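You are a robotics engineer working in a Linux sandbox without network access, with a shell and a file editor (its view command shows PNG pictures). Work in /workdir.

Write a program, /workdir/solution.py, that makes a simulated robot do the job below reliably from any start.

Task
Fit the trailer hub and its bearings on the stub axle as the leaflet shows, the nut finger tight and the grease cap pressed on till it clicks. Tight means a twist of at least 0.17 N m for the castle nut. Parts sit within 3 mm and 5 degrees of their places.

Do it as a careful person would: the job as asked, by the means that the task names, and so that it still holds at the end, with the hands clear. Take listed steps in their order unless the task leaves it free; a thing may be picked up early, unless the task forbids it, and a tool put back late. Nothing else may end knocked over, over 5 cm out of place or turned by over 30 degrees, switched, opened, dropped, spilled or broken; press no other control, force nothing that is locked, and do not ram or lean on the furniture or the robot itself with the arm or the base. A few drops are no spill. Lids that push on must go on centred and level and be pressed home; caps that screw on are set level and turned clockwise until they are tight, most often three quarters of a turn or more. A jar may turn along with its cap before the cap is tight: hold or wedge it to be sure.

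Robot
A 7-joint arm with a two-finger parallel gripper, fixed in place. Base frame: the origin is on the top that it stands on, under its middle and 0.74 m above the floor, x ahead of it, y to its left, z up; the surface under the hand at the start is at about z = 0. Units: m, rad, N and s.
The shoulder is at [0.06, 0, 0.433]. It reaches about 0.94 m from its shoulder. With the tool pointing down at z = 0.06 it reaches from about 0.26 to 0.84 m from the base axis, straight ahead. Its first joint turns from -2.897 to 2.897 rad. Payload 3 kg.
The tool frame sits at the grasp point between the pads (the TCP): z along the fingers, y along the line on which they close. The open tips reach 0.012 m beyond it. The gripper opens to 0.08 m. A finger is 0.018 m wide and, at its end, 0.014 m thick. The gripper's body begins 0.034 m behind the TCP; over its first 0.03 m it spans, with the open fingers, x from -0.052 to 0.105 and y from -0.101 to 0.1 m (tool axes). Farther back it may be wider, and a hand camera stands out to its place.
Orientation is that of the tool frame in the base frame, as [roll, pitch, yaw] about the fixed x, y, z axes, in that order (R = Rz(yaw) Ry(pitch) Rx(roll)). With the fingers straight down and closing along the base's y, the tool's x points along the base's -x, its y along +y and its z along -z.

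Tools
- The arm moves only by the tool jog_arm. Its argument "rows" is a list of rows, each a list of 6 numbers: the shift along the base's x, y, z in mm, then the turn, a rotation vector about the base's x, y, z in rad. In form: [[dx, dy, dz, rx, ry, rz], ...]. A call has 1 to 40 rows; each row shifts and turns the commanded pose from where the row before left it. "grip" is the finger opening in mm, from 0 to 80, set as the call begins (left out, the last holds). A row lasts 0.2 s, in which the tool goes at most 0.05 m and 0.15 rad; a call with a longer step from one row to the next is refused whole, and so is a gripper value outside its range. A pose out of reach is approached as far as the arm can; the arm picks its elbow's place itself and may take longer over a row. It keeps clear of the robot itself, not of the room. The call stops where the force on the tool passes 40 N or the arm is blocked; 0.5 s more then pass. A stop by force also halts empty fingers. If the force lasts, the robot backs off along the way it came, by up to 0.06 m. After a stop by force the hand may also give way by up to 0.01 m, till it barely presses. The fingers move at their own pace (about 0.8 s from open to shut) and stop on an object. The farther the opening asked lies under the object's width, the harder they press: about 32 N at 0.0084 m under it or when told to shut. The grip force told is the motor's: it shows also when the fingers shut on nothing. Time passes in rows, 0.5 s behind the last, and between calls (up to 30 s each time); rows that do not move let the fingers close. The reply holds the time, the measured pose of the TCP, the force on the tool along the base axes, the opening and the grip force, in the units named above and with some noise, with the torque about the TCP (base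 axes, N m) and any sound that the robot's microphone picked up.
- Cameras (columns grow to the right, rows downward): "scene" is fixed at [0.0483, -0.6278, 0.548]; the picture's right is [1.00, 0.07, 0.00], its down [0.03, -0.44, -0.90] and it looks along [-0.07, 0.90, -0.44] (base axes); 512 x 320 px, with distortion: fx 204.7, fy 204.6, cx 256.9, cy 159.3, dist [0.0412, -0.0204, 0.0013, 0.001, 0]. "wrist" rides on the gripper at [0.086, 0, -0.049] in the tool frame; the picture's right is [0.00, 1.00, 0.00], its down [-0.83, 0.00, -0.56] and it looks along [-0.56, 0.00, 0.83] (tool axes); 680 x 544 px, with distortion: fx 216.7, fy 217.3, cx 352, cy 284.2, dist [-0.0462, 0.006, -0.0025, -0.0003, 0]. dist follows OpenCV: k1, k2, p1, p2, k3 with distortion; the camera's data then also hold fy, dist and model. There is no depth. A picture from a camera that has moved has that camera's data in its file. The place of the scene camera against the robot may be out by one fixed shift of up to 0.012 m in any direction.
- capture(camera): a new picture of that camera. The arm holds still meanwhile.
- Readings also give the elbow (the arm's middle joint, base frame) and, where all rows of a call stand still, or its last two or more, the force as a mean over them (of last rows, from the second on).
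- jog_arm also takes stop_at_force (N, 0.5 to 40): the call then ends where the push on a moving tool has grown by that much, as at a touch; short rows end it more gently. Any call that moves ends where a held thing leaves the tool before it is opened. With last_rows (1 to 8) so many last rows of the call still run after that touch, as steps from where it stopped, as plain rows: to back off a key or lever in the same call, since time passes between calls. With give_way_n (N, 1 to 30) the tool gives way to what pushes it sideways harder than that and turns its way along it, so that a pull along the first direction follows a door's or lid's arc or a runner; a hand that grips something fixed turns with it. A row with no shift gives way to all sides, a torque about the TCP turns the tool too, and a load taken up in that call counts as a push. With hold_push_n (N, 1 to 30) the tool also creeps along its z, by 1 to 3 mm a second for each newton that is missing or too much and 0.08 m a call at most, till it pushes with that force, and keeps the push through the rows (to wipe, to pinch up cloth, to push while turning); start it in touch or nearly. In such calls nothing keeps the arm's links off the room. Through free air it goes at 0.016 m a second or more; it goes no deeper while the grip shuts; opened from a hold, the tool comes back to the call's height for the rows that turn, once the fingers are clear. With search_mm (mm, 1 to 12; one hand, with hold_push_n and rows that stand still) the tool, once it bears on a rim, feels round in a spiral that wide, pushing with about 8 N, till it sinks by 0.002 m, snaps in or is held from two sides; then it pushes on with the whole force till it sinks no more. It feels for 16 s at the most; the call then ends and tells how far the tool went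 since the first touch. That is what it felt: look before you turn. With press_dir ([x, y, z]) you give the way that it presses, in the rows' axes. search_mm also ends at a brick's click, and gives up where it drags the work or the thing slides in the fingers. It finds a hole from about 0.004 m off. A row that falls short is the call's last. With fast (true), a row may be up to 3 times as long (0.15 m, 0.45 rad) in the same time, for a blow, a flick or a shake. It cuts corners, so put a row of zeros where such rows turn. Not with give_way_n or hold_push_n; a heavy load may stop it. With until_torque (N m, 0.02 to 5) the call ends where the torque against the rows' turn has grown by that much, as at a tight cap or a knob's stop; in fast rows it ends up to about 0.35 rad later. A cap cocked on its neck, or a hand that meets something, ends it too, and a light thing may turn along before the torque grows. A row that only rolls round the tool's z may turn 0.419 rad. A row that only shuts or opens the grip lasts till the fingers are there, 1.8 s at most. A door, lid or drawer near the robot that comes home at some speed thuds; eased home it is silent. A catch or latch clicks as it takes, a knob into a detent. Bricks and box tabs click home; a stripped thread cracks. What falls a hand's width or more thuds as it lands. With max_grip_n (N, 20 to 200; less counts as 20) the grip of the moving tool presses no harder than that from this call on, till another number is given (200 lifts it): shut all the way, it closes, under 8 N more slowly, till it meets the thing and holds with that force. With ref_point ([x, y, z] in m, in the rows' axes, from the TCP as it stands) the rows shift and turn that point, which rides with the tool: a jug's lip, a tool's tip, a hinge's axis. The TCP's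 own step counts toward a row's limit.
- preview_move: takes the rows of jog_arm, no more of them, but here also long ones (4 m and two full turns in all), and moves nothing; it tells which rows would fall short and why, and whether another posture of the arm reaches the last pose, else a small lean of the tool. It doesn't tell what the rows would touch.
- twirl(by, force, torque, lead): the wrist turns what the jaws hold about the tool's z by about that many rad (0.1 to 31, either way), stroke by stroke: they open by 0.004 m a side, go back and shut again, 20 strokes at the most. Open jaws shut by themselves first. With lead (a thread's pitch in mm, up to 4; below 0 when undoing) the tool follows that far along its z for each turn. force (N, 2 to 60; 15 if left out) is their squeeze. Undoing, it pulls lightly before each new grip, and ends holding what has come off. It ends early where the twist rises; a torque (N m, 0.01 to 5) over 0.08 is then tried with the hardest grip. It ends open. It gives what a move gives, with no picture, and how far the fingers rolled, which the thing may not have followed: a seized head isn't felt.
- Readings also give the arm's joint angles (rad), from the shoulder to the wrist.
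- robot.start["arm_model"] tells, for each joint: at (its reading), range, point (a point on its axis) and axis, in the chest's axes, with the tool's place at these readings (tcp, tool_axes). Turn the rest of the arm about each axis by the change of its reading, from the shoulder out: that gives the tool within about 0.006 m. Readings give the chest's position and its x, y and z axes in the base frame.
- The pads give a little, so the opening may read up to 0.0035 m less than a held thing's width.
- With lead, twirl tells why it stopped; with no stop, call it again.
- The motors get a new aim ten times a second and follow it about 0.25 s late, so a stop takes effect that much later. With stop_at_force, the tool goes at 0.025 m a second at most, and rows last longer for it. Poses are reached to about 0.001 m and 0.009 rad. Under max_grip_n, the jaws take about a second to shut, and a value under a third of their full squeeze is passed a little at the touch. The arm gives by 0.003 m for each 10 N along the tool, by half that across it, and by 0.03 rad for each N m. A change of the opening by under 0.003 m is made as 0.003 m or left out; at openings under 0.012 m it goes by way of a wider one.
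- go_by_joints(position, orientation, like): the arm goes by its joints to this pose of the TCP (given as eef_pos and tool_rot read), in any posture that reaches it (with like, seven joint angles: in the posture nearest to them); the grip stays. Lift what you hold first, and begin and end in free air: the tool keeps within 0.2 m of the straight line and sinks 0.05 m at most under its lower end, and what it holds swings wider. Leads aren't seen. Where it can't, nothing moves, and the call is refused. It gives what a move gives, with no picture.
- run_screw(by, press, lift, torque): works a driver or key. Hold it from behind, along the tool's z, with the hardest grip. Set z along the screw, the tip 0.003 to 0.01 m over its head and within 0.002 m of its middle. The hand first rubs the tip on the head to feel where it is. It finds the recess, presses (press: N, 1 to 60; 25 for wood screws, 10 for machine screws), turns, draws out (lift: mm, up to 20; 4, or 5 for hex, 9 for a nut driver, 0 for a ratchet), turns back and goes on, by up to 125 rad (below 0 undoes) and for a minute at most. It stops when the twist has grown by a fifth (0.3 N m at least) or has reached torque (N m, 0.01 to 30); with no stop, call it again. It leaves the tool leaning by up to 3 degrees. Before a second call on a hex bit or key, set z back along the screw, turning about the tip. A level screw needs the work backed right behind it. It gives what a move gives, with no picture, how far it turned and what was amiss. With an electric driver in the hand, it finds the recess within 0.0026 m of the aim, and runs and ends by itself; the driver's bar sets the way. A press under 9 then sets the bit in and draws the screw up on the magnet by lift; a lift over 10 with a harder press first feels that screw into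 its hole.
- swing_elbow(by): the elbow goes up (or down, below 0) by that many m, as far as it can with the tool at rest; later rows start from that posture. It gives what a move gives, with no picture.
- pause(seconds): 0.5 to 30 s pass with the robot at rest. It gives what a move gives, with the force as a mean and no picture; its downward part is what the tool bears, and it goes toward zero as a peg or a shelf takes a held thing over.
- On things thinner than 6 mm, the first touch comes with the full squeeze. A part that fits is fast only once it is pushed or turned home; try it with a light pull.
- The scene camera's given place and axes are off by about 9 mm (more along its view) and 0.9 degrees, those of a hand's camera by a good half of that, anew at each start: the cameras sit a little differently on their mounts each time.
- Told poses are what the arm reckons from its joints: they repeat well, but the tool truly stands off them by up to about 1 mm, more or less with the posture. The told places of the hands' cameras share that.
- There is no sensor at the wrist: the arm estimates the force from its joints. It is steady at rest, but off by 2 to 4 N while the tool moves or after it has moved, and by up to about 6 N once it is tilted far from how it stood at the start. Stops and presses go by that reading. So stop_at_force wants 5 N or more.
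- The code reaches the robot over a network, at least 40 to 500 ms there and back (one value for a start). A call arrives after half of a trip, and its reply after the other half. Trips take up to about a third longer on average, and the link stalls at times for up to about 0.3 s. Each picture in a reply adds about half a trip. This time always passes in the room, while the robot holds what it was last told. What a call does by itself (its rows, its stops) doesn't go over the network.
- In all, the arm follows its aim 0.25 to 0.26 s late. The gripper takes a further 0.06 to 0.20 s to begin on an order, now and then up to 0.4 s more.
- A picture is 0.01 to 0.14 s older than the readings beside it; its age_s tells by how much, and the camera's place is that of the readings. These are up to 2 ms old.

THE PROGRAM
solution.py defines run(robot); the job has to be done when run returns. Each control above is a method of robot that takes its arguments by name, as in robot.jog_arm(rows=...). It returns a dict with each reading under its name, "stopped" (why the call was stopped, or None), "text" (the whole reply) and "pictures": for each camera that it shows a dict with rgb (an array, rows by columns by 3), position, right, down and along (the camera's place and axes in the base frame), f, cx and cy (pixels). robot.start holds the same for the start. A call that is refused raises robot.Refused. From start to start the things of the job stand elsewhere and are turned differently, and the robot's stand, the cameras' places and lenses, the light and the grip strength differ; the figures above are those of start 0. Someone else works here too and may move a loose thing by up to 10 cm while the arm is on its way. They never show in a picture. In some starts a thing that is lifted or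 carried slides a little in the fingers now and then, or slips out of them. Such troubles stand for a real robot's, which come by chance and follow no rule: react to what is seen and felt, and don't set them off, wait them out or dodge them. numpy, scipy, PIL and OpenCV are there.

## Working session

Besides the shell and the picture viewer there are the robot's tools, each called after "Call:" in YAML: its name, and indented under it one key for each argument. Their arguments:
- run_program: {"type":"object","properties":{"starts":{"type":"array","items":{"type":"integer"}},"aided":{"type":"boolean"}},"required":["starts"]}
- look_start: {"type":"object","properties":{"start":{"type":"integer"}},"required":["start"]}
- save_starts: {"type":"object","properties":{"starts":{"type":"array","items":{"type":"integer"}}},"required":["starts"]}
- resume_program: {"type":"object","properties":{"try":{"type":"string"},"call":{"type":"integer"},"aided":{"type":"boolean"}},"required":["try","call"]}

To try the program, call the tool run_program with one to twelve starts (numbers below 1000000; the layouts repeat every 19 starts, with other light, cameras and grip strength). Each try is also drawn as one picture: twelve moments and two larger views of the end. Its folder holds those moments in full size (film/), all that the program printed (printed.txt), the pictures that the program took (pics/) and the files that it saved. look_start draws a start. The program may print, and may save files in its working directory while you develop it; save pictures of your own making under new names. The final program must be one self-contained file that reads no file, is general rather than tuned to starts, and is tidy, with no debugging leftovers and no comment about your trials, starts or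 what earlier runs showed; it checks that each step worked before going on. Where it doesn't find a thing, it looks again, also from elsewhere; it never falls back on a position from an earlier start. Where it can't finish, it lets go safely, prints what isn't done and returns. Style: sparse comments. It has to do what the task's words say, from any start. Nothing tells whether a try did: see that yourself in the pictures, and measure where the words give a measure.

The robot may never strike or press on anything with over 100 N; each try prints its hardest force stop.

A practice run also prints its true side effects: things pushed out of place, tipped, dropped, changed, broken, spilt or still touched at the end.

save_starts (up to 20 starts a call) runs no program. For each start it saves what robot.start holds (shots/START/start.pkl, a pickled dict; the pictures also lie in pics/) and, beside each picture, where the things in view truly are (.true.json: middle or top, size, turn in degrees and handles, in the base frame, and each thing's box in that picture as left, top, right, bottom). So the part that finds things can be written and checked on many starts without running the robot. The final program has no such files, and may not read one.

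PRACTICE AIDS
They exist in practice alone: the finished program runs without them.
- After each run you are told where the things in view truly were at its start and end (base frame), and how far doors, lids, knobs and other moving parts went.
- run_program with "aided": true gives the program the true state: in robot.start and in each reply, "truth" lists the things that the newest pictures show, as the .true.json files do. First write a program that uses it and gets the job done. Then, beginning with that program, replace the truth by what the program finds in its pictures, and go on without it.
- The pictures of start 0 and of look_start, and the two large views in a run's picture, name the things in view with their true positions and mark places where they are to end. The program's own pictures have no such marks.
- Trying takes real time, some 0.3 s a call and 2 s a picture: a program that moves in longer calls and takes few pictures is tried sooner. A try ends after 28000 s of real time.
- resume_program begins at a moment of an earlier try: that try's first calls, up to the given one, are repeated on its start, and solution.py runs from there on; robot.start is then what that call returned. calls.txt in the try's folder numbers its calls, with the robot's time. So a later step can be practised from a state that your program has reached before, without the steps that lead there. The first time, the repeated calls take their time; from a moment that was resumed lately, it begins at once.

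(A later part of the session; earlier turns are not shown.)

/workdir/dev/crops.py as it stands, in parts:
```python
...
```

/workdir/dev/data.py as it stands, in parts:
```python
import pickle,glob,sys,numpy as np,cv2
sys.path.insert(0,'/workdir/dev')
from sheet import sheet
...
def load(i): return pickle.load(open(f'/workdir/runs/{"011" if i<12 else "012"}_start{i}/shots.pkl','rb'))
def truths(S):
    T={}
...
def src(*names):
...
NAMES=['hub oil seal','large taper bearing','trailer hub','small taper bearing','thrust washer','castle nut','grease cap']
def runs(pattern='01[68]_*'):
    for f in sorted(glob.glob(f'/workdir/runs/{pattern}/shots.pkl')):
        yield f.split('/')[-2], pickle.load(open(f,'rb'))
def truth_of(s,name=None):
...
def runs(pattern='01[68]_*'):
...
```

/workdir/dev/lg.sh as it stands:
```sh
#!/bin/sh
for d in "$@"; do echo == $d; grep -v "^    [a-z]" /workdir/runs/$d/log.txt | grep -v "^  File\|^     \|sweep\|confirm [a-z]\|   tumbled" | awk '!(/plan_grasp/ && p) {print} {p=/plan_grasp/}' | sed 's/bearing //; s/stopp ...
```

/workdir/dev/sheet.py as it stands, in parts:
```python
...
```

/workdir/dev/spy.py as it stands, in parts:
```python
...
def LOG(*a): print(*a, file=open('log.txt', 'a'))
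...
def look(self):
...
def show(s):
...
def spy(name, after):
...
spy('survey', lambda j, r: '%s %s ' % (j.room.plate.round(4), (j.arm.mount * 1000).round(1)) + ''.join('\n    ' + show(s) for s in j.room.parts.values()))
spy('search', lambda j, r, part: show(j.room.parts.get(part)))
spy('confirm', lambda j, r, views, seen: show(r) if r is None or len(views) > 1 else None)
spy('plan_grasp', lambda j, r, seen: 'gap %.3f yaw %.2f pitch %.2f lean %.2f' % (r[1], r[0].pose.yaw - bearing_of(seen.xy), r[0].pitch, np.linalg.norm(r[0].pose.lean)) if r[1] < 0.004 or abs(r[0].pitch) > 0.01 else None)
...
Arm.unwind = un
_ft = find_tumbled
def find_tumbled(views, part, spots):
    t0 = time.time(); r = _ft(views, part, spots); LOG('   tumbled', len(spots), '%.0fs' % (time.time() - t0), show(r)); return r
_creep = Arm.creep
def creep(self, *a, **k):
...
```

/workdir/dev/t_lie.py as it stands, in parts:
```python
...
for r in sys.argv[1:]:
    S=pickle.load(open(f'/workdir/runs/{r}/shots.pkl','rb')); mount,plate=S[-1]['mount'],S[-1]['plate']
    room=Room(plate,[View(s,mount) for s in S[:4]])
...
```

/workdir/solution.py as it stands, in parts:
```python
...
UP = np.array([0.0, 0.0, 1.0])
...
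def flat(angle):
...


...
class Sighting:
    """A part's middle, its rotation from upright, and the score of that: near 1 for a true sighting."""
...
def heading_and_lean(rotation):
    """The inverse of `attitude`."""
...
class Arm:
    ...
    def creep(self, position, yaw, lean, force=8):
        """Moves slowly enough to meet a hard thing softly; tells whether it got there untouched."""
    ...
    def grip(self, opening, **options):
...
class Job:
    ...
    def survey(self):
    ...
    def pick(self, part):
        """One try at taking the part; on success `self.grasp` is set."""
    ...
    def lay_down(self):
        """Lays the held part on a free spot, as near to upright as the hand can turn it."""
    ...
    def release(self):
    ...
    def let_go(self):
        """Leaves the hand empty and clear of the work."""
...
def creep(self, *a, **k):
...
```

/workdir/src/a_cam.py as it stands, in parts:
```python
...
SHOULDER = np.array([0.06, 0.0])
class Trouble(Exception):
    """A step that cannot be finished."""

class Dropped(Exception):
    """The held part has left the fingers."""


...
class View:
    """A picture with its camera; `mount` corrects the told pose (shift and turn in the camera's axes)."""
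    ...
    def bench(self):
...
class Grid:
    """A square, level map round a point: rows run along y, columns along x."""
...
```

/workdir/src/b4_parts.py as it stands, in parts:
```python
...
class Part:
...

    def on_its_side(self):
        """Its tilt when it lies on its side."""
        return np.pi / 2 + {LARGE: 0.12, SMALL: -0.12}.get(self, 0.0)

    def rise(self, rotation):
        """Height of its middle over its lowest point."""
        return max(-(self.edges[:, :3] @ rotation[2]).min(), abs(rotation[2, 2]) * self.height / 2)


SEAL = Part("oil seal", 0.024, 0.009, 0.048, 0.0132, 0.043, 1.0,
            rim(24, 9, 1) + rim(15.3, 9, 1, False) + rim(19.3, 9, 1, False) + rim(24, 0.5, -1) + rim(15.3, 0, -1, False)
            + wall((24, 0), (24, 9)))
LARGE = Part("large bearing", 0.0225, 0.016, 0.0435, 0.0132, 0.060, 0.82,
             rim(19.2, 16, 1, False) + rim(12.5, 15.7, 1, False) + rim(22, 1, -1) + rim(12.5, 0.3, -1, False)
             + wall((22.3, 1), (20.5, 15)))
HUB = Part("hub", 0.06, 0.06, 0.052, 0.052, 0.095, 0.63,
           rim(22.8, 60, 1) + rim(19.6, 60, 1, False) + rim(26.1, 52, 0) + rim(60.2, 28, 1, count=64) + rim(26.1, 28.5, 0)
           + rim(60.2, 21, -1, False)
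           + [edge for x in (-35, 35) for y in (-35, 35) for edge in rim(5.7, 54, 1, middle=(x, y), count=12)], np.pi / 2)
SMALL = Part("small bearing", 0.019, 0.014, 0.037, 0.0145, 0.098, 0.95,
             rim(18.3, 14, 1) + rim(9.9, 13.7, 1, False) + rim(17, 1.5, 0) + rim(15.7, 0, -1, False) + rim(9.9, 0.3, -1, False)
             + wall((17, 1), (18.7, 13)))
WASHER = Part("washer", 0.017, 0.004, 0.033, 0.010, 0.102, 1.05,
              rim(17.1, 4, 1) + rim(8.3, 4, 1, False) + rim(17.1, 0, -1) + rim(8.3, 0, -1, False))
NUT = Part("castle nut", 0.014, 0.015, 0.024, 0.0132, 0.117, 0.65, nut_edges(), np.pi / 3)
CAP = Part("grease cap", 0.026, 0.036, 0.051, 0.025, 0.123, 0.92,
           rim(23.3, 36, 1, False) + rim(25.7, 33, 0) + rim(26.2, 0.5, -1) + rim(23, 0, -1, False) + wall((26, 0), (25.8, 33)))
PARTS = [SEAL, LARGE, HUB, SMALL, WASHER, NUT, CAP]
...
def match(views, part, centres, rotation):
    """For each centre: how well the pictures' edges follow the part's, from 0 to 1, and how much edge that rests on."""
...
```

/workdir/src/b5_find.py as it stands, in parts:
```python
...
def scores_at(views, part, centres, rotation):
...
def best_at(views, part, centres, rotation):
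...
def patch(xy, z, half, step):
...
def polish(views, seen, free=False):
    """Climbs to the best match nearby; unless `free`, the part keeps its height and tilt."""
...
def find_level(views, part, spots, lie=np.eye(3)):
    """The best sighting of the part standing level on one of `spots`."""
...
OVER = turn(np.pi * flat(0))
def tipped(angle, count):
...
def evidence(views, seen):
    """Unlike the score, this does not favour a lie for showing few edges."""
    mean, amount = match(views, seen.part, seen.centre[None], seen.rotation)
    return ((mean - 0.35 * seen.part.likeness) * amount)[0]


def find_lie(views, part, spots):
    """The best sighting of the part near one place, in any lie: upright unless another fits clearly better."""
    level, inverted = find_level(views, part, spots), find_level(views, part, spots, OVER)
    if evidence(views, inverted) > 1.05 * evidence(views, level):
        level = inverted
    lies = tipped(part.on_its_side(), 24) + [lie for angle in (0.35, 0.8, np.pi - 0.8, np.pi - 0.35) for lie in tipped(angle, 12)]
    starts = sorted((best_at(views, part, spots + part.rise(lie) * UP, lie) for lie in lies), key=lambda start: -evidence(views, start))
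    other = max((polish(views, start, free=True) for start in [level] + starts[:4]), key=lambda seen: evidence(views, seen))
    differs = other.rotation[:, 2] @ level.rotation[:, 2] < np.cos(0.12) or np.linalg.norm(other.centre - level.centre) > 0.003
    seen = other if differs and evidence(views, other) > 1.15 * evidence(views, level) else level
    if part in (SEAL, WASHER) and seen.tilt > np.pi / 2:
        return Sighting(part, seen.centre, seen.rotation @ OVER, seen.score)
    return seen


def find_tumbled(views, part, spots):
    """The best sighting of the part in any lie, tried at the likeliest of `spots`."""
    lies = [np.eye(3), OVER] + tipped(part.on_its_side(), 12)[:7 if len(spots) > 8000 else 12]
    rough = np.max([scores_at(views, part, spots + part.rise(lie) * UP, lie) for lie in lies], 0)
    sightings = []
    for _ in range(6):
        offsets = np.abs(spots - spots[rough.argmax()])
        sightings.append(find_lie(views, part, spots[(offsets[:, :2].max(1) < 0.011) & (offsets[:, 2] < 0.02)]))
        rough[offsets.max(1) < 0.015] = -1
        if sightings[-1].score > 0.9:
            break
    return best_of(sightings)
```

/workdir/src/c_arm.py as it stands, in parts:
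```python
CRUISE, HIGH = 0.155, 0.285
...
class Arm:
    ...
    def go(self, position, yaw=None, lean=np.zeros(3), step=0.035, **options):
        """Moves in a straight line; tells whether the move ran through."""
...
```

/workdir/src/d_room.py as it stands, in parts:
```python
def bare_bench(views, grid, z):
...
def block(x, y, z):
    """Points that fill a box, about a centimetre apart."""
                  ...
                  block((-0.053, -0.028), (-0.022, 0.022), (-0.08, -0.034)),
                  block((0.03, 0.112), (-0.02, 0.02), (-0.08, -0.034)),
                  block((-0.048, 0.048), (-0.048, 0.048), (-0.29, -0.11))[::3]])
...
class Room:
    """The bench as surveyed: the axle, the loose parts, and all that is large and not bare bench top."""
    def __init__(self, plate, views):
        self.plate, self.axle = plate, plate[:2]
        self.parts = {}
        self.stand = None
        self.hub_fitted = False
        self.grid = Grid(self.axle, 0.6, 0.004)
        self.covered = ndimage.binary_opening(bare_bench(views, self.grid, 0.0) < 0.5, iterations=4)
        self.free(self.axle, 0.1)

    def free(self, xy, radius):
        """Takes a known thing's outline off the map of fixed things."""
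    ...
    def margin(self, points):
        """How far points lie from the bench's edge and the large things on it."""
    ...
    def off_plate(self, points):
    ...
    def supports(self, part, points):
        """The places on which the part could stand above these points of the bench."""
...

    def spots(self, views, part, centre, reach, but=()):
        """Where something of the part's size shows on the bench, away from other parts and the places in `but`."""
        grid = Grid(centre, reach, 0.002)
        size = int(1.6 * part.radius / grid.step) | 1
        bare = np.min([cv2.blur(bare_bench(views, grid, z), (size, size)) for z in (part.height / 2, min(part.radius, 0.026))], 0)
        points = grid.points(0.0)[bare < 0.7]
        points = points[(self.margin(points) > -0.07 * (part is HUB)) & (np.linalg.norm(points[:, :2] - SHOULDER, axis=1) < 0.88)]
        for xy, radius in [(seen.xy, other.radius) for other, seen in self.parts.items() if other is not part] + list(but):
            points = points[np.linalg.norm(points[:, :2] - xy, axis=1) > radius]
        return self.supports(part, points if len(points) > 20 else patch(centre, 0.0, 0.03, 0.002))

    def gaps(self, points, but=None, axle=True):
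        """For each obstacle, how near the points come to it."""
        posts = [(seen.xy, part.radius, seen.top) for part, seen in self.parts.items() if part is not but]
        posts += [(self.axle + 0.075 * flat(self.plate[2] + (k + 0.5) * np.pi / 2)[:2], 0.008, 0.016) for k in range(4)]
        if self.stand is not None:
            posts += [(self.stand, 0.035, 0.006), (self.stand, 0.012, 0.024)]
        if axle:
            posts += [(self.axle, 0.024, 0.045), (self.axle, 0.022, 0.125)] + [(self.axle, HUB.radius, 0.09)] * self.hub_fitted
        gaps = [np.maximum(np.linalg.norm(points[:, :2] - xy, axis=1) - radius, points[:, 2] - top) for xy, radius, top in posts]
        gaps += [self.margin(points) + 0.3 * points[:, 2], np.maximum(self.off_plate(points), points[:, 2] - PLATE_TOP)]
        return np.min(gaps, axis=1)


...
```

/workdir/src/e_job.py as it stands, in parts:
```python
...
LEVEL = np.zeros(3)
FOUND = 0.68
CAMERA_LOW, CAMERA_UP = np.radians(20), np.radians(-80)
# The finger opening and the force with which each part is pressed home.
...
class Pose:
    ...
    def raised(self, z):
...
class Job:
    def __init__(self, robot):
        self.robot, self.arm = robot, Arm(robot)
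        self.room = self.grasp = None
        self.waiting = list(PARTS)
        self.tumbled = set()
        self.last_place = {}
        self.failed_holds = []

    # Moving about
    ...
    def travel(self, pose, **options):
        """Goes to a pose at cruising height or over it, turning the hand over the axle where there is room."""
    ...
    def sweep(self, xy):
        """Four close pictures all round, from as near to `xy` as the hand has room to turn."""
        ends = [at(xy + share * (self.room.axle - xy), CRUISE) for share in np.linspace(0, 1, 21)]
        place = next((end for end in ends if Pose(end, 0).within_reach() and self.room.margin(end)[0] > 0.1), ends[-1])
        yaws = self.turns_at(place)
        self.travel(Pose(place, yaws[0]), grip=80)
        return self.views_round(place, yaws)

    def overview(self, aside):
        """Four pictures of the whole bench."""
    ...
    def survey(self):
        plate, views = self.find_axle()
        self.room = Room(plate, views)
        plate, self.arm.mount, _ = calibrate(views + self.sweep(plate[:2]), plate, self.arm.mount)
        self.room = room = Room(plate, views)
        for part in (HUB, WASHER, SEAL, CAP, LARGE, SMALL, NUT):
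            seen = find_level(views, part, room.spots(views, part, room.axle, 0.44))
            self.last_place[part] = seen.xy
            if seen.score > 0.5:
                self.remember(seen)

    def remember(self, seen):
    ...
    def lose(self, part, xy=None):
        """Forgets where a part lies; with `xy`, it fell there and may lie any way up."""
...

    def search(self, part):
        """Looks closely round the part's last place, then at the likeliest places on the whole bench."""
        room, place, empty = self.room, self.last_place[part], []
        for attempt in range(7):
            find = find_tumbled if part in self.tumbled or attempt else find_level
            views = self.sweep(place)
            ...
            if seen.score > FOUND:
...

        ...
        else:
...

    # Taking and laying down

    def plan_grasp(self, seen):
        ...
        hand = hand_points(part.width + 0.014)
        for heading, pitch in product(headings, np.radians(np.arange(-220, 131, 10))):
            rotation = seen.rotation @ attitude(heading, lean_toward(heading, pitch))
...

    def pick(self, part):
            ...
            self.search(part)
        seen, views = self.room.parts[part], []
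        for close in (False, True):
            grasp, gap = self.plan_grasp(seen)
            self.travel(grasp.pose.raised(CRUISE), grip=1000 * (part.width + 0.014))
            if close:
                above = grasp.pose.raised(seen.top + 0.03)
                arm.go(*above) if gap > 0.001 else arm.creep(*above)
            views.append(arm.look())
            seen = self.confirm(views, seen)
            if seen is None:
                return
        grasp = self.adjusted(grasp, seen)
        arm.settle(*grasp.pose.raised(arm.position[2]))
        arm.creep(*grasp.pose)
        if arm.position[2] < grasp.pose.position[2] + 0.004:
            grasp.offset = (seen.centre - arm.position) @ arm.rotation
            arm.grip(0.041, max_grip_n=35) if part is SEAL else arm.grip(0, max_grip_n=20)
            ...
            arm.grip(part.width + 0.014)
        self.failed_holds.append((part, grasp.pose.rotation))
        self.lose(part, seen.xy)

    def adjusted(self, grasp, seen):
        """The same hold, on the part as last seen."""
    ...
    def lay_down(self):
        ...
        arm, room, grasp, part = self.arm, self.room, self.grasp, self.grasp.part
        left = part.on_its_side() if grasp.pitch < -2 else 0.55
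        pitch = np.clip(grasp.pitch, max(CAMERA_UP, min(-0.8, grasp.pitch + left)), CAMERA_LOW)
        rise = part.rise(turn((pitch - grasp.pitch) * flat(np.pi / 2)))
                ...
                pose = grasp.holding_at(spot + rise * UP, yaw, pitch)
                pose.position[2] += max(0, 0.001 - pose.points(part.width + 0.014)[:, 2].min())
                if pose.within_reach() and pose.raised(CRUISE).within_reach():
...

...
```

Call:
run_program:
  starts: [58,59]
  aided: true

```text
start 58: the program ran to its end; ended at 642 s after 284 calls; force stops 0; side effects: none; picture: runs/028_start58/film.png
truly, at the start (base frame, m): hub oil seal middle [0.585, 0.483, 0.005], turned -87.0 degrees; large taper bearing middle [0.566, 0.326, 0.008], turned 165.0 degrees; trailer hub middle [0.439, 0.038, 0.03], turned -153.0 degrees; small taper bearing middle [0.616, 0.265, 0.007], turned -81.0 degrees; thrust washer middle [0.706, 0.281, 0.018], turned -135.0 degrees; castle nut middle [0.813, 0.266, 0.008], turned -23.0 degrees; grease cap middle [0.639, 0.076, 0.018], turned -5.0 degrees
truly, at the end (base frame, m): hub oil seal middle [0.585, 0.483, 0.005], turned -87.0 degrees; large taper bearing middle [0.238, 0.151, 0.008], turned -27.0 degrees; trailer hub middle [0.439, 0.038, 0.03], turned -153.0 degrees; small taper bearing middle [0.616, 0.265, 0.007], turned -81.0 degrees; thrust washer middle [0.706, 0.281, 0.018], turned -135.0 degrees; castle nut middle [0.422, 0.327, 0.008], turned 148.0 degrees; grease cap middle [0.639, 0.076, 0.018], turned -5.0 degrees

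start 59: the program crashed; ended at 492 s after 208 calls; force stops 0; side effects: none; picture: runs/028_start59/film.png
truly, at the start (base frame, m): hub oil seal middle [0.773, 0.267, 0.005], turned -64.0 degrees; large taper bearing middle [0.464, 0.41, 0.008], turned -132.0 degrees; trailer hub middle [0.375, 0.122, 0.03], turned -67.0 degrees; small taper bearing middle [0.69, 0.223, 0.007], turned 137.0 degrees; thrust washer middle [0.706, 0.352, 0.018], turned -135.0 degrees; castle nut middle [0.553, 0.095, 0.008], turned -63.0 degrees; grease cap middle [0.605, 0.427, 0.018], turned 80.0 degrees
truly, at the end (base frame, m): hub oil seal middle [0.773, 0.267, 0.005], turned -64.0 degrees; large taper bearing middle [0.464, 0.41, 0.008], turned -132.0 degrees; trailer hub middle [0.375, 0.122, 0.03], turned -67.0 degrees; small taper bearing middle [0.69, 0.223, 0.007], turned 137.0 degrees; thrust washer middle [0.706, 0.352, 0.018], turned -135.0 degrees; castle nut middle [0.237, 0.245, 0.012], turned -134.0 degrees; grease cap middle [0.605, 0.427, 0.018], turned 80.0 degrees
Traceback (most recent call last):
  File "solution.py", line 1152, in run
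    try: main(JOB)
         ~~~~^^^^^
  File "solution.py", line 1174, in main
    job.pick(part)
    ~~~~~~~~^^^^^^
  File "solution.py", line 1118, in g
    r = f(self, *a, **k); text = after(self, r, *a)
  File "solution.py", line 868, in pick
    grasp, gap = self.plan_grasp(seen)
                 ~~~~~~~~~~~~~~~^^^^^^
  File "solution.py", line 1169, in plan
    return f(job, Sighting(part, seen.centre, seen.rotation @ goal, seen.score))
  File "solution.py", line 1118, in g
    r = f(self, *a, **k); text = after(self, r, *a)
  File "solution.py", line 856, in plan_grasp
    pose, pitch, gap = self.first_reachable(options, lambda pose: [pose.raised(CRUISE), pose])
                       ~~~~~~~~~~~~~~~~~~~~^^^^^^^^^^^^^^^^^^^^^^^^^^^^^^^^^^^^^^^^^^^^^^^^^^^
  File "solution.py", line 693, in first_reachable
    raise Trouble("no pose within the arm's reach")
<run_path>.Trouble: no pose within the arm's reach
```

```bash
cd /workdir && dev/lg.sh 028_start58 028_start59
```

```text
== 028_start58
33 survey [0.5202 0.1876 0.7833] [ 1.3 -0.2  7.3 -4.6 -4.1  7.6] 
== goal castle nut -1.0
33 plan_grasp gap 0.010 yaw 0.12 pitch -2.79 lean 0.35
80 pick castle nut width 0.0235 force 18.2 offset [1.1 0.4 8. ]
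102 lay_down [0.36  0.268] lean 1.22
124 search castle nut sc 0.81 tilt 90 at [0.441, 0.185, 0.016] err [59.5, -72.4, 4.3] true tilt 90
124 plan_grasp gap 0.002 yaw 0.28 pitch -1.40 lean 0.19
   creep pick False [ 0.1 -0.2  3. ] 0.025 [0.3, -1.7, 1.9]
190 pick FAILED castle nut
211 search castle nut sc 1.01 tilt 97 at [0.383, 0.256, 0.014] err [1.0, -0.7, 1.9] true tilt 90
211 plan_grasp gap 0.025 yaw 0.46 pitch -1.05 lean 0.40
247 pick castle nut width 0.0269 force 17.7 offset [-0.1 -0.5  5.7]
263 lay_down [0.36  0.268] lean 1.02
285 search castle nut sc 1.47 tilt 180 at [0.364, 0.272, 0.008]
== goal castle nut 1.0
285 plan_grasp gap 0.029 yaw 3.37 pitch -2.79 lean 0.35
310 pick castle nut width 0.0269 force 18.1 offset [1.  0.7 7.8]
330 lay_down [0.44  0.348] lean 1.22
346 search castle nut sc 1.06 tilt 0 at [0.422, 0.328, 0.008] err [0.2, 0.6, -0.5] true tilt 0
== goal large -1.0
346 plan_grasp gap 0.022 yaw -1.79 pitch -2.79 lean 0.35
374 pick large width 0.044 force 18.1 offset [0.7 0.5 7.3]
396 lay_down [0.28  0.188] lean 1.11
418 search large sc 1.13 tilt 180 at [0.307, 0.208, 0.008]
== goal large 1.0
418 plan_grasp gap 0.028 yaw 2.79 pitch -2.79 lean 0.35
426 confirm None
426 pick FAILED large bearing
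443 search large sc 1.09 tilt 180 at [0.313, 0.268, 0.008]
443 plan_grasp gap 0.035 yaw -0.81 pitch -2.79 lean 0.35
470 pick large width 0.0442 force 18.3 offset [0.7 0.2 7.4]
  ! 472.9 held thing left the tool [0.31  0.267 0.111] 0.0137
497 search large sc 1.07 tilt 180 at [0.322, 0.28, 0.008]
497 plan_grasp gap 0.029 yaw 3.37 pitch -2.79 lean 0.35
521 pick large width 0.044 force 17.7 offset [0.8 0.6 7.8]
546 lay_down [0.28  0.188] lean 1.11
567 search large sc 1.21 tilt 180 at [0.237, 0.155, 0.008] err [0.2, 0.3, 0.0] true tilt 180
567 plan_grasp gap 0.053 yaw 2.95 pitch -2.79 lean 0.35
590 pick large width 0.0434 force 18.5 offset [0.1 0.2 7.8]
616 lay_down [0.28  0.188] lean 1.10
638 search large sc 1.19 tilt 180 at [0.239, 0.151, 0.008] err [1.0, 0.3, 0.0] true tilt 180
== 028_start59
37 survey [0.5205 0.2585 0.7771] [  2.8  -3.    1.   -0.8  -3.  -12.2] 
== goal castle nut -1.0
37 plan_grasp gap 0.013 yaw -0.91 pitch -2.79 lean 0.35
84 pick castle nut width 0.0236 force 16.4 offset [0.5 0.3 7.9]
108 lay_down [0.281 0.298] lean 1.22
130 search castle nut sc 1.15 tilt 0 at [0.256, 0.264, 0.008] err [0.8, 0.7, -0.5] true tilt 0
130 plan_grasp gap 0.028 yaw 3.30 pitch -2.79 lean 0.35
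159 pick castle nut width 0.0236 force 17.7 offset [0.6 0.4 7.7]
187 lay_down [0.241 0.258] lean 1.22
210 search castle nut sc 0.97 tilt 91 at [0.224, 0.271, 0.012] err [0.3, 0.7, 0.4] true tilt 90
210 plan_grasp gap 0.028 yaw -0.08 pitch -1.57 lean 0.02
246 pick castle nut width 0.0268 force 16.1 offset [-0.  -0.2  4.8]
263 lay_down [0.241 0.258] lean 1.02
286 search castle nut sc 1.66 tilt 180 at [0.248, 0.265, 0.008] err [0.3, 0.7, -0.5] true tilt 180
== goal castle nut 1.0
286 plan_grasp gap 0.031 yaw 3.26 pitch -2.79 lean 0.35
308 pick castle nut width 0.0266 force 16.6 offset [0.4 0.  9.1]
  ! 313.1 held thing left the tool [0.25  0.266 0.155] 0.0187
  ~ 313.1 thud
332 search castle nut sc 1.65 tilt 180 at [0.239, 0.263, 0.008] err [0.6, 0.6, -0.5] true tilt 180
332 plan_grasp gap 0.036 yaw -1.02 pitch -2.79 lean 0.35
363 pick castle nut width 0.0238 force 16.8 offset [ 0.5 -0.1  7.2]
388 lay_down [0.241 0.258] lean 1.22
413 search castle nut sc 0.73 tilt 56 at [0.174, 0.384, 0.013] err [-62.7, 138.7, 0.8] true tilt 90
413 plan_grasp gap -0.011 yaw 1.09 pitch 1.40 lean 0.42
462 confirm None
462 pick FAILED castle nut
488 search castle nut sc 0.94 tilt 61 at [0.039, 0.263, 0.001] err [-198.2, 18.2, -10.9] true tilt 90
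Traceback (most recent call last):
<run_path>.Trouble: no pose within the arm's reach
```

```bash
cd /workdir; awk '$2>598 && $2<620' runs/028_start58/calls.txt | tr '\n' ';'; cat > dev/t_nut.py <<'EOF'
import sys,time; sys.path.insert(0,'/workdir/dev')
from data import *
globals().update(src())
import copy
cast=copy.copy(NUT); e=NUT.edges
radial=(abs(e[:,2]-0.0075)<1e-4)&(abs((e[:,:2]*e[:,3:5]).sum(1))>0.005)
cast.edges=e[radial]; print(radial.sum())
def test(tag,V,xy):
    sp=patch(xy,0,0.006,0.002); a,b=find_level(V,NUT,sp),find_level(V,NUT,sp,OVER)
    print(tag,'up %.2f inv %.2f ratio %.2f ev %.2f castle %.2f'%(a.score,b.score,a.score/b.score,evidence(V,a)/evidence(V,b),match(V,cast,a.centre[None],a.rotation)[0][0]))
for r,t,xy,lab in (('027_start55',671,(.501,.399),'UP'),('027_start55',730,(.336,.283),'UP'),('027_start55',795,(.342,.219),'UP'),('028_start58',346,(.422,.328),'UP'),('028_start59',130,(.256,.264),'UP'),('028_start58',285,(.364,.272),'INV'),('028_start59',286,(.248,.265),'INV'),('028_start59',332,(.239,.263),'INV')):
    S=pickle.load(open(f'/workdir/runs/{r}/shots.pkl','rb')); m=S[-1]['mount']
    test(lab+' sweep',[View(s,m) for s in S if t-12<s['t']<t+1][-4:],xy)
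    V=[View(s,m) for s in S if t<s['t']<t+22 and s['tag']=='pick']
    if V and t!=346: test(lab+'   close',V[1:2],xy)
for r,S in runs('01[68]_*'):
    s=[s for s in S if s['part']=='castle nut' and s['tag']=='close'][-1]
    V=[View(q,q['mount']) for q in S[4:8]]
    test(r[4:]+' close',[View(s,s['mount'])],truth_of(s)['centre'])
EOF
python dev/t_nut.py
```

```text
267 602.5 s jog_arm;268 605.5 s jog_arm;269 607.5 s jog_arm;270 612.1 s jog_arm;271 613.7 s jog_arm;272 615.5 s jog_arm;273 619.0 s jog_arm;12
UP sweep up 0.99 inv 1.25 ratio 0.80 ev 0.81 castle -0.05
UP   close up 0.84 inv 0.92 ratio 0.92 ev 0.97 castle 0.54
UP sweep up 0.97 inv 1.24 ratio 0.78 ev 0.79 castle -0.09
UP   close up 0.83 inv 0.81 ratio 1.02 ev 1.14 castle 0.53
UP sweep up 1.03 inv 1.28 ratio 0.81 ev 0.83 castle -0.13
UP   close up 0.90 inv 0.77 ratio 1.17 ev 1.49 castle 0.73
UP sweep up 1.06 inv 1.27 ratio 0.84 ev 0.87 castle -0.00
UP sweep up 1.22 inv 1.32 ratio 0.92 ev 1.00 castle 0.07
UP   close up 0.98 inv 0.86 ratio 1.14 ev 1.45 castle 0.85
INV sweep up 0.96 inv 1.47 ratio 0.65 ev 0.62 castle -0.13
INV   close up 0.70 inv 1.47 ratio 0.48 ev 0.36 castle -0.02
INV sweep up 1.01 inv 1.69 ratio 0.60 ev 0.56 castle -0.07
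INV   close up 0.75 inv 1.59 ratio 0.47 ev 0.37 castle -0.02
INV sweep up 1.05 inv 1.66 ratio 0.64 ev 0.61 castle -0.07
INV   close up 0.75 inv 1.58 ratio 0.48 ev 0.37 castle -0.00
start24 close up 1.28 inv 0.95 ratio 1.35 ev 1.64 castle 0.82
start26 close up 1.24 inv 0.89 ratio 1.40 ev 1.76 castle 0.74
start37 close up 0.98 inv 0.97 ratio 1.01 ev 1.07 castle 0.10
start38 close up 1.20 inv 0.99 ratio 1.21 ev 1.40 castle 0.81
start40 close up 1.07 inv 1.08 ratio 0.99 ev 1.04 castle 0.76
start41 close up 1.14 inv 0.88 ratio 1.30 ev 1.66 castle 0.49
start42 close up 1.15 inv 1.09 ratio 1.06 ev 1.16 castle 0.64
start44 close up 1.04 inv 1.10 ratio 0.95 ev 0.97 castle 0.20
start46 close up 1.20 inv 1.04 ratio 1.15 ev 1.30 castle 0.51
start47 close up 1.25 inv 1.06 ratio 1.18 ev 1.35 castle 0.66
start48 close up 1.09 inv 1.10 ratio 0.99 ev 1.04 castle 0.57
start49 close up 1.00 inv 1.13 ratio 0.88 ev 0.87 castle 0.73
start50 close up 0.98 inv 1.07 ratio 0.92 ev 0.93 castle 0.46
start51 close up 1.29 inv 0.82 ratio 1.56 ev 2.21 castle 0.74
start52 close up 1.09 inv 0.94 ratio 1.16 ev 1.33 castle 0.41
```

```bash
cd /workdir && cat > dev/e14.py <<'EOF'

def run(robot):
    arm = Arm(robot); ims = []
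    def state(tag):
        r = robot.capture(camera='wrist'); ims.append(r['pictures']['wrist']['rgb'][200:460, 220:480, ::-1])
        print(tag, arm.position.round(4), arm.reply['wrist_force'], arm.width, [(t['centre'], t['foot_top_z'], t['tilt']) for t in r['truth'] if 'large' in t['name']])
    state('start'); arm.yaw = heading_and_lean(arm.rotation)[0]
    print(arm.creep(arm.position - 0.012 * UP, arm.yaw, arm.lean, force=5)); state('down')
    arm.grip(0.047); state('47'); arm.grip(0.0575); state('57')
    cv2.imwrite('/workdir/dev/o.png', np.hstack(ims))
EOF
cat src/*.py dev/e14.py > solution.py
```

```text
(no output)
```

Call:
resume_program:
  try: "028_start58"
  call: 270
  aided: true

```text
start 58: the program ran to its end; ended at 620 s after 7 calls; force stops 0; side effects: none; picture: runs/029_start58/film.png
truly, at the start (base frame, m): hub oil seal middle [0.585, 0.483, 0.005], turned -87.0 degrees; large taper bearing middle [0.566, 0.326, 0.008], turned 165.0 degrees; trailer hub middle [0.439, 0.038, 0.03], turned -153.0 degrees; small taper bearing middle [0.616, 0.265, 0.007], turned -81.0 degrees; thrust washer middle [0.706, 0.281, 0.018], turned -135.0 degrees; castle nut middle [0.813, 0.266, 0.008], turned -23.0 degrees; grease cap middle [0.639, 0.076, 0.018], turned -5.0 degrees
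truly, at the end (base frame, m): 
start [0.2857 0.1923 0.0325] [1.2, 1.8, 1.3] 0.0434 [([0.281, 0.188, 0.029], [0.001, 0.057], 95)]
False
down [0.2853 0.1923 0.0259] [0.7, 1.0, 1.7] 0.0434 [([0.28, 0.188, 0.022], [-0.006, 0.051], 95)]
47 [0.2853 0.1922 0.0259] [1.3, 1.3, 4.1] 0.0473 []
57 [0.2853 0.1923 0.0259] [1.3, 1.4, 3.8] 0.0574 []
```

View /workdir/dev/o.png

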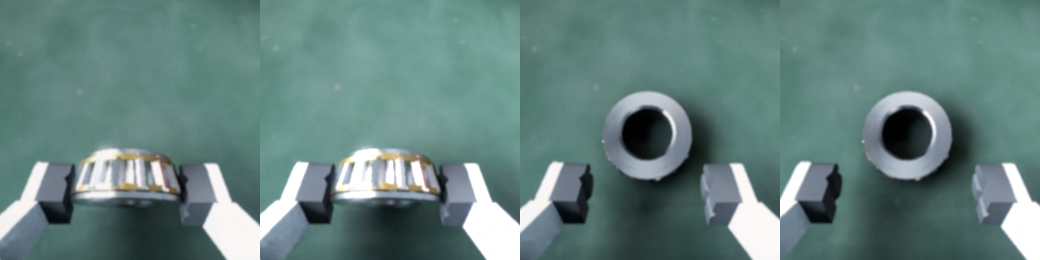

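```bash
cd /workdir && python - <<'EOF'
p='/workdir/src/b4_parts.py'
s=open(p).read()
s=s[:s.index("    def on_its_side")]+s[s.index("    def rise(self"):]
open(p,'w').write(s)

p='/workdir/src/b5_find.py'
s=open(p).read()
s=s.replace("part.on_its_side()","np.pi / 2")
s=s.replace('''    return ((mean - 0.35 * seen.part.likeness) * amount)[0]
''','''    plain_side_up = seen.part is NUT and seen.tilt > 2.2
    return ((mean - 0.35 * seen.part.likeness) * amount)[0] * (0.7 if plain_side_up else 1)


def find_either_way_up(views, part, spots):
    upright, inverted = find_level(views, part, spots), find_level(views, part, spots, OVER)
    return inverted if part not in (SEAL, WASHER) and evidence(views, inverted) > 1.05 * evidence(views, upright) else upright
''')
s=s.replace('''    level, inverted = find_level(views, part, spots), find_level(views, part, spots, OVER)
    if evidence(views, inverted) > 1.05 * evidence(views, level):
        level = inverted
''','''    level = find_either_way_up(views, part, spots)
''')
s=s[:s.index("def find_tumbled")]+'''def find_among(views, part, spots, odds, tumbled):
    """The likeliest sighting at any of `spots`, and its score with the spot's `odds` added."""
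    lies = [np.eye(3)] + ([OVER] + tipped(np.pi / 2, 12)[:7 if len(spots) > 8000 else 12]) * tumbled
    rough = np.max([scores_at(views, part, spots + part.rise(lie) * UP, lie) for lie in lies], 0) + odds
    found = []
    while len(found) < 6 and not (found and found[-1][1] > 1.15):
        offsets = np.abs(spots - spots[rough.argmax()])
        near = (offsets[:, :2].max(1) < 0.011) & (offsets[:, 2] < 0.02)
        seen = (find_lie if tumbled else find_level)(views, part, spots[near])
        found.append((seen, seen.score + odds[np.linalg.norm(spots[:, :2] - seen.xy, axis=1).argmin()]))
        rough[offsets.max(1) < 0.015] = -9
    return max(found, key=lambda pair: pair[1])
'''
open(p,'w').write(s)

p='/workdir/src/d_room.py'
s=open(p).read()
old=s[s.index("    def spots(self"):s.index("    def gaps(self")]
new='''    def spots(self, views, part, centre, reach):
        """Where something of the part's size shows, away from the other parts, and how much it stands alone on bare bench."""
        grid = Grid(centre, reach + 0.04, 0.002)
        size = int(1.6 * part.radius / grid.step) | 1
        maps = [bare_bench(views, grid, z) for z in (part.height / 2, min(part.radius, 0.026))]
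        bare, round_about = (np.min([cv2.blur(level, (k, k)) for level in maps], 0) for k in (size, 2 * size + 1))
        points = grid.points(0.0)[bare < 0.7]
        keep = (self.margin(points) > -0.07 * (part is HUB)) & (np.abs(points[:, :2] - centre[:2]).max(1) < reach)
        keep &= np.linalg.norm(points[:, :2] - SHOULDER, axis=1) < 0.88
        for other, seen in self.parts.items():
            keep &= (other is part) | (np.linalg.norm(points[:, :2] - seen.xy, axis=1) > other.radius)
        spots = self.supports(part, points[keep] if keep.sum() > 20 else patch(centre, 0.0, 0.035, 0.002))
        column, row = ((spots[:, :2] - grid.corner) / grid.step).T
        alone = ndimage.map_coordinates(round_about - bare, [row, column], order=1)
        if self.stand is not None and part is not WASHER:
            alone *= np.linalg.norm(spots[:, :2] - self.stand, axis=1) > 0.03
        return spots, np.clip(alone, 0, 0.35)

'''
s=s.replace(old,new).replace("block((0.03, 0.112)","block((0.03, 0.108)")
open(p,'w').write(s)

p='/workdir/src/e_job.py'
s=open(p).read()
s=s.replace("FOUND = 0.68\n","")
s=s.replace("np.radians(20), np.radians(-80)","np.radians(25), np.radians(-92)")
s=s.replace('''            seen = find_level(views, part, room.spots(views, part, room.axle, 0.44))
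''','''            seen = find_among(views, part, *room.spots(views, part, room.axle, 0.44), tumbled=False)[0]
''')
old=s[s.index("    def search(self"):s.index("    # Taking and laying down")]
new='''    def likeliest(self, views, part, centre, reach, tumbled):
        spots, odds = self.room.spots(views, part, centre, reach)
        for other, xy in self.let_down:
            odds -= 0.15 * (other is part) * (np.linalg.norm(spots[:, :2] - xy, axis=1) < 0.025)
        return find_among(views, part, spots, odds, tumbled)

    def search(self, part):
        """Looks closely round the part's last place, then at the likeliest places on the whole bench."""
        place = self.last_place[part]
        for attempt in range(7):
            tumbled = part in self.tumbled or attempt > 0
            seen, merit = self.likeliest(self.sweep(place), part, place, 0.05 if attempt else 0.125, tumbled)
            if seen.score > 0.65 and merit > 0.98 - 0.07 * attempt:
                if tumbled:
                    self.tumbled.add(part)
                return self.remember(seen)
            if attempt:
                self.let_down.append((part, place))
            place = self.likeliest(self.overview((0, 0.4, -0.4)[attempt % 3]), part, self.room.axle, 0.5, True)[0].xy
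        raise Trouble(f"the {part.name} was not found")

    def confirm(self, views, seen):
        """The sighting made exact in new pictures, or None if the part is not there."""
        part = seen.part
        if 0.1 < seen.tilt < 3.04:
            exact = polish(views, best_at(views, part, patch(seen.xy, seen.centre[2], 0.006, 0.001), seen.rotation))
        else:
            find = find_either_way_up if part in self.tumbled else find_level
            exact = find(views, part, patch(seen.xy, seen.foot, 0.012, 0.002))
        if best_at(views[-1:], part, patch(exact.xy, exact.centre[2], 0.001, 0.001), exact.rotation).score < 0.58:
            self.let_down.append((part, seen.xy))
            return self.lose(part)
        self.remember(exact)
        return exact

'''
s=s.replace(old,new)
s=s.replace("        self.failed_holds = []\n","        self.failed_holds, self.let_down = [], []\n")
s=s.replace("np.arange(-220, 131, 10)","np.arange(-225, 131, 5)")
s=s.replace('''        left = part.on_its_side() if grasp.pitch < -2 else 0.55
''','''        # Bearings tip over onto their narrow ends; the nut and the cap can rest on their sides halfway.
        left = {LARGE: 1.08, SMALL: 1.35}.get(part, np.pi / 2) if grasp.pitch < -2 else 0.55
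''')
s=s.replace("0.001 - pose.points(part.width + 0.014)[:, 2].min())","0.001 + 0.008 * (pitch < -1.4) - pose.points(part.width + 0.014)[:, 2].min())")
old=s[s.index("        seen, views = self.room.parts[part], []"):s.index("        grasp = self.adjusted(grasp, seen)")]
new='''        seen, views = self.room.parts[part], []
        for close in (False, True):
            try:
                grasp, gap = self.plan_grasp(seen)
            except OutOfReach:
                self.let_down.append((part, seen.xy))
                return self.lose(part)
            self.travel(grasp.pose.raised(CRUISE), grip=1000 * (part.width + 0.014))
            if close:
                above = grasp.pose.raised(seen.top + 0.03)
                arm.go(*above) if gap > 0.001 else arm.creep(*above)
            views.append(arm.look())
            tilt, seen = seen.tilt, self.confirm(views, seen)
            if seen is None or abs(seen.tilt - tilt) > 1:
                return
'''
s=s.replace(old,new)
s=s.replace('raise Trouble("no pose within the arm\'s reach")','raise OutOfReach("no pose within the arm\'s reach")')
s=s.replace('''        self.failed_holds.append((part, grasp.pose.rotation))
''','''        self.failed_holds.append((part, grasp.pose.rotation))
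        self.let_down.append((part, seen.xy))
''')
open(p,'w').write(s)
p='/workdir/src/a_cam.py'
s=open(p).read()
s=s.replace('''class Dropped''','''class OutOfReach(Trouble):
    """None of the poses that would do can be reached."""


class Dropped''')
open(p,'w').write(s)
p='/workdir/dev/spy.py'
s=open(p).read()
old=s[s.index("_ft = find_tumbled"):s.index("_creep = Arm.creep")]
s=s.replace(old,"spy('likeliest', lambda j, r, *a: 'merit %.2f %s' % (r[1], show(r[0])))\n").replace("spy('search', lambda j, r, part: show(j.room.parts.get(part)))\n","")
open(p,'w').write(s)
EOF
cat > dev/t_hunt.py <<'EOF'
import sys,time; sys.path.insert(0,'/workdir/dev')
from data import *
globals().update(src())
P=dict(zip(NAMES,PARTS))
for r in sys.argv[1:]:
    S=pickle.load(open(f'/workdir/runs/{r}/shots.pkl','rb')); mount,plate=S[-1]['mount'],S[-1]['plate']
    V=[View(s,mount) for s in S[:4]]; room=Room(plate,V); room.hub_fitted=r=='026_start56'
    t0=time.time(); T=truths(S[:4]); line=''
    for part in (HUB, WASHER, SEAL, CAP, LARGE, SMALL, NUT):
        s,m=find_among(V,part,*room.spots(V,part,room.axle,0.44),False); room.parts[part]=s
        if part is HUB: room.free(s.xy,0.1)
        if part is WASHER: room.stand=s.xy
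        line+=' %.2f/%.2f e%.0f'%(s.score,m,1000*np.linalg.norm(s.centre-T[NAMES[PARTS.index(part)]]['centre']))
    print(r,line,'%.0fs'%(time.time()-t0))
    R=[s for s in S[8:] if s['tag']=='views_round']
    for k in range(0,len(R),4):
        ss=R[k:k+4]; V=[View(s,mount) for s in ss]; part=P[ss[0]['part']]; t=truths(ss).get(ss[0]['part']); t0=time.time()
        high=ss[0]['p'][2]>0.2
        if high and r=='026_start56' and k>4: continue
        s,m=find_among(V,part,*(room.spots(V,part,room.axle,0.5) if high else room.spots(V,part,ss[0]['p'],0.16)),True)
        print('  ',ss[0]['t'],part.name[:5],'high' if high else 'low','%.2f/%.2f tilt %.0f'%(s.score,m,np.degrees(s.tilt)),t and (((s.centre-t['centre'])*1000).round(0).tolist(),t['tilt']) or s.centre.round(3),'%.0fs'%(time.time()-t0))
EOF
python dev/t_hunt.py 028_start58 028_start59 026_start56
```

```text
028_start58  0.99/1.34 e1 1.02/1.37 e0 0.83/1.18 e1 1.02/1.37 e1 1.04/1.39 e2 0.86/1.21 e2 0.74/1.09 e1 18s
   112.4 castl low 0.82/1.12 tilt 90 ([60.0, -73.0, 6.0], 90) 12s
   199.7 castl low 1.01/1.34 tilt 97 ([1.0, -1.0, 1.0], 90) 5s
   273.2 castl low 1.47/1.82 tilt 180 [0.364 0.272 0.008] 4s
   334.6 castl low 1.06/1.41 tilt 0 ([0.0, 1.0, -1.0], 0) 4s
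   406.1 large low 1.13/1.47 tilt 180 [0.307 0.208 0.008] 3s
   431.4 large low 1.09/1.42 tilt 180 [0.313 0.268 0.008] 3s
   485.7 large low 1.07/1.42 tilt 180 [0.322 0.28  0.008] 2s
   555.2 large low 1.21/1.56 tilt 180 ([0.0, 0.0, 0.0], 180) 3s
   626.0 large low 1.19/1.54 tilt 180 ([1.0, 0.0, 0.0], 180) 3s
028_start59  1.23/1.58 e1 1.09/1.43 e2 0.95/1.29 e3 1.07/1.42 e3 1.08/1.34 e3 1.16/1.51 e1 0.96/1.31 e1 16s
   118.0 castl low 1.15/1.50 tilt 0 ([1.0, 1.0, -1.0], 0) 2s
   197.8 castl low 0.97/1.25 tilt 91 ([0.0, 1.0, 0.0], 90) 2s
   273.3 castl low 1.66/2.01 tilt 180 ([0.0, 1.0, -0.0], 180) 2s
   319.8 castl low 1.65/2.00 tilt 180 ([1.0, 1.0, -0.0], 180) 2s
   400.4 castl low 0.70/1.00 tilt 98 ([1.0, 2.0, 1.0], 90) 9s
   475.3 castl low 1.17/1.26 tilt 47 ([200.0, 30.0, -6.0], 90) 2s
026_start56  1.21/1.56 e1 1.09/1.39 e1 0.95/1.30 e1 0.99/1.34 e1 1.06/1.41 e2 1.10/1.45 e2 1.03/1.38 e1 19s
   678.6 greas low 0.56/0.78 tilt 85 ([148.0, -246.0, 5.0], 91) 13s
   704.0 greas high 0.92/1.27 tilt 85 ([-1.0, 0.0, 2.0], 91) 15s
   736.9 greas low 0.94/1.29 tilt 92 ([-1.0, 1.0, -0.0], 91) 6s
   795.7 greas low 0.35/0.37 tilt 41 ([216.0, -122.0, 8.0], 91) 6s
   855.7 greas low 0.98/1.33 tilt 92 ([-1.0, 2.0, -0.0], 91) 5s
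   914.6 greas low 0.50/0.85 tilt 88 ([113.0, -241.0, 64.0], 91) 10s
```

```bash
cd /workdir && python dev/crops.py 028_start58 "[(110,125,(.382,.257,.012)),(110,118,(.442,.184,.016))]" && cp dev/o.png dev/o1.png && python dev/crops.py 028_start59 "[(398,414,(.237,.245,.012)),(474,481,(.437,.275,.008))]" && python -c "
import cv2,numpy as np
cv2.imwrite('dev/o.png',np.vstack([cv2.imread('dev/o1.png')[:200],cv2.imread('dev/o.png')[:200]]))"
```

```text
(no output)
```

View /workdir/dev/o.png

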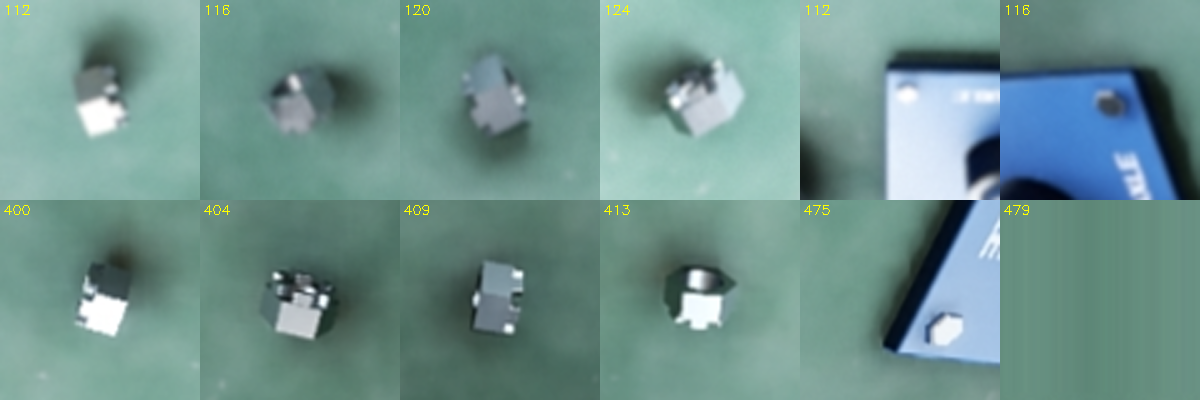

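```bash
cd /workdir && python - <<'EOF'
p='/workdir/src/d_room.py'
s=open(p).read()
s=s.replace('''        for other, seen in self.parts.items():
            keep &= (other is part) | (np.linalg.norm(points[:, :2] - seen.xy, axis=1) > other.radius)
''','''        taken = [(seen.xy, other.radius) for other, seen in self.parts.items() if other is not part]
        for xy, radius in taken + [(bolt, 0.015) for bolt in self.bolts]:
            keep &= np.linalg.norm(points[:, :2] - xy, axis=1) > radius
''')
s=s.replace("order=1)\n        if self.stand is not None and","order=1) * (self.off_plate(spots) > 0.003)\n        if self.stand is not None and")
s=s.replace("        posts += [(self.axle + 0.075 * flat(self.plate[2] + (k + 0.5) * np.pi / 2)[:2], 0.008, 0.016) for k in range(4)]\n","        posts += [(bolt, 0.008, 0.016) for bolt in self.bolts]\n")
s=s.replace("        self.parts = {}\n","        self.bolts = [self.axle + 0.075 * flat(plate[2] + (k + 0.5) * np.pi / 2)[:2] for k in range(4)]\n        self.parts = {}\n")
open(p,'w').write(s)
EOF
python dev/t_hunt.py 028_start58 028_start59 | grep "castl"
cat > dev/e13.py <<'EOF'

def main(job):
    job.survey()
    for part in [LARGE, NUT]:
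        job.waiting = [part]
        for goal in (OVER, np.eye(3)):
            LOG('== goal', part.name, goal[2, 2])
            def plan(seen, f=Job.plan_grasp, goal=goal):
                return f(job, Sighting(part, seen.centre, seen.rotation @ goal, seen.score))
            job.plan_grasp = plan
            for k in range(5):
                if part not in job.room.parts: job.search(part)
                if (job.room.parts[part].rotation @ goal)[2, 2] > 0.95 or k == 4: break
                job.pick(part)
                if job.grasp is None: continue
                try: job.lay_down()
                except Dropped: job.release(); job.lose(part, job.arm.position)
    job.let_go()
EOF
cat src/*.py dev/spy.py dev/e13.py > solution.py
```

```text
   112.4 castl low 0.61/0.93 tilt 93 ([1.0, 0.0, 0.0], 90) 9s
   199.7 castl low 1.01/1.34 tilt 97 ([1.0, -1.0, 1.0], 90) 4s
   273.2 castl low 1.47/1.82 tilt 180 [0.364 0.272 0.008] 3s
   334.6 castl low 1.06/1.41 tilt 0 ([0.0, 1.0, -1.0], 0) 4s
   118.0 castl low 1.15/1.50 tilt 0 ([1.0, 1.0, -1.0], 0) 2s
   197.8 castl low 0.97/1.25 tilt 91 ([0.0, 1.0, 0.0], 90) 2s
   273.3 castl low 1.66/2.01 tilt 180 ([0.0, 1.0, -0.0], 180) 2s
   319.8 castl low 1.65/2.00 tilt 180 ([1.0, 1.0, -0.0], 180) 2s
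   400.4 castl low 0.70/1.00 tilt 98 ([1.0, 2.0, 1.0], 90) 8s
   475.3 castl low 1.17/1.17 tilt 47 ([201.0, 34.0, -4.0], 90) 2s
```

Call:
run_program:
  starts: [60,61]
  aided: true

```text
start 60: the program ran to its end; ended at 505 s after 226 calls; force stops 0; side effects: none; picture: runs/030_start60/film.png
truly, at the start (base frame, m): hub oil seal middle [0.527, -0.042, 0.005], turned 29.0 degrees; large taper bearing middle [0.596, -0.175, 0.008], turned -54.0 degrees; trailer hub middle [0.176, -0.186, 0.03], turned 116.0 degrees; small taper bearing middle [0.459, -0.324, 0.007], turned 56.0 degrees; thrust washer middle [0.548, -0.25, 0.018], turned 180.0 degrees; castle nut middle [0.454, -0.216, 0.008], turned -142.0 degrees; grease cap middle [0.469, -0.135, 0.018], turned 132.0 degrees
truly, at the end (base frame, m): hub oil seal middle [0.527, -0.042, 0.005], turned 29.0 degrees; large taper bearing middle [0.677, -0.157, 0.008], turned -29.0 degrees; trailer hub middle [0.176, -0.186, 0.03], turned 116.0 degrees; small taper bearing middle [0.459, -0.324, 0.007], turned 56.0 degrees; thrust washer middle [0.548, -0.25, 0.018], turned 180.0 degrees; castle nut middle [0.676, -0.022, 0.008], turned 61.0 degrees; grease cap middle [0.469, -0.135, 0.018], turned 132.0 degrees

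start 61: the program ran to its end; ended at 772 s after 306 calls; force stops 0; side effects: none; picture: runs/030_start61/film.png
truly, at the start (base frame, m): hub oil seal middle [0.386, -0.047, 0.005], turned -132.0 degrees; large taper bearing middle [0.546, 0.001, 0.008], turned -116.0 degrees; trailer hub middle [0.231, -0.213, 0.03], turned -130.0 degrees; small taper bearing middle [0.381, -0.309, 0.007], turned 23.0 degrees; thrust washer middle [0.548, -0.25, 0.018], turned 180.0 degrees; castle nut middle [0.508, -0.201, 0.008], turned 67.0 degrees; grease cap middle [0.489, -0.321, 0.018], turned 0.0 degrees
truly, at the end (base frame, m): hub oil seal middle [0.386, -0.047, 0.005], turned -132.0 degrees; large taper bearing middle [0.664, -0.06, 0.008], turned -65.0 degrees; trailer hub middle [0.231, -0.213, 0.03], turned -130.0 degrees; small taper bearing middle [0.381, -0.309, 0.007], turned 23.0 degrees; thrust washer middle [0.548, -0.25, 0.018], turned 180.0 degrees; castle nut middle [0.506, -0.101, 0.012], turned 124.0 degrees; grease cap middle [0.489, -0.321, 0.018], turned 0.0 degrees; hub leaflet middle [0.258, -0.514, 0.133], turned -178.0 degrees
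```

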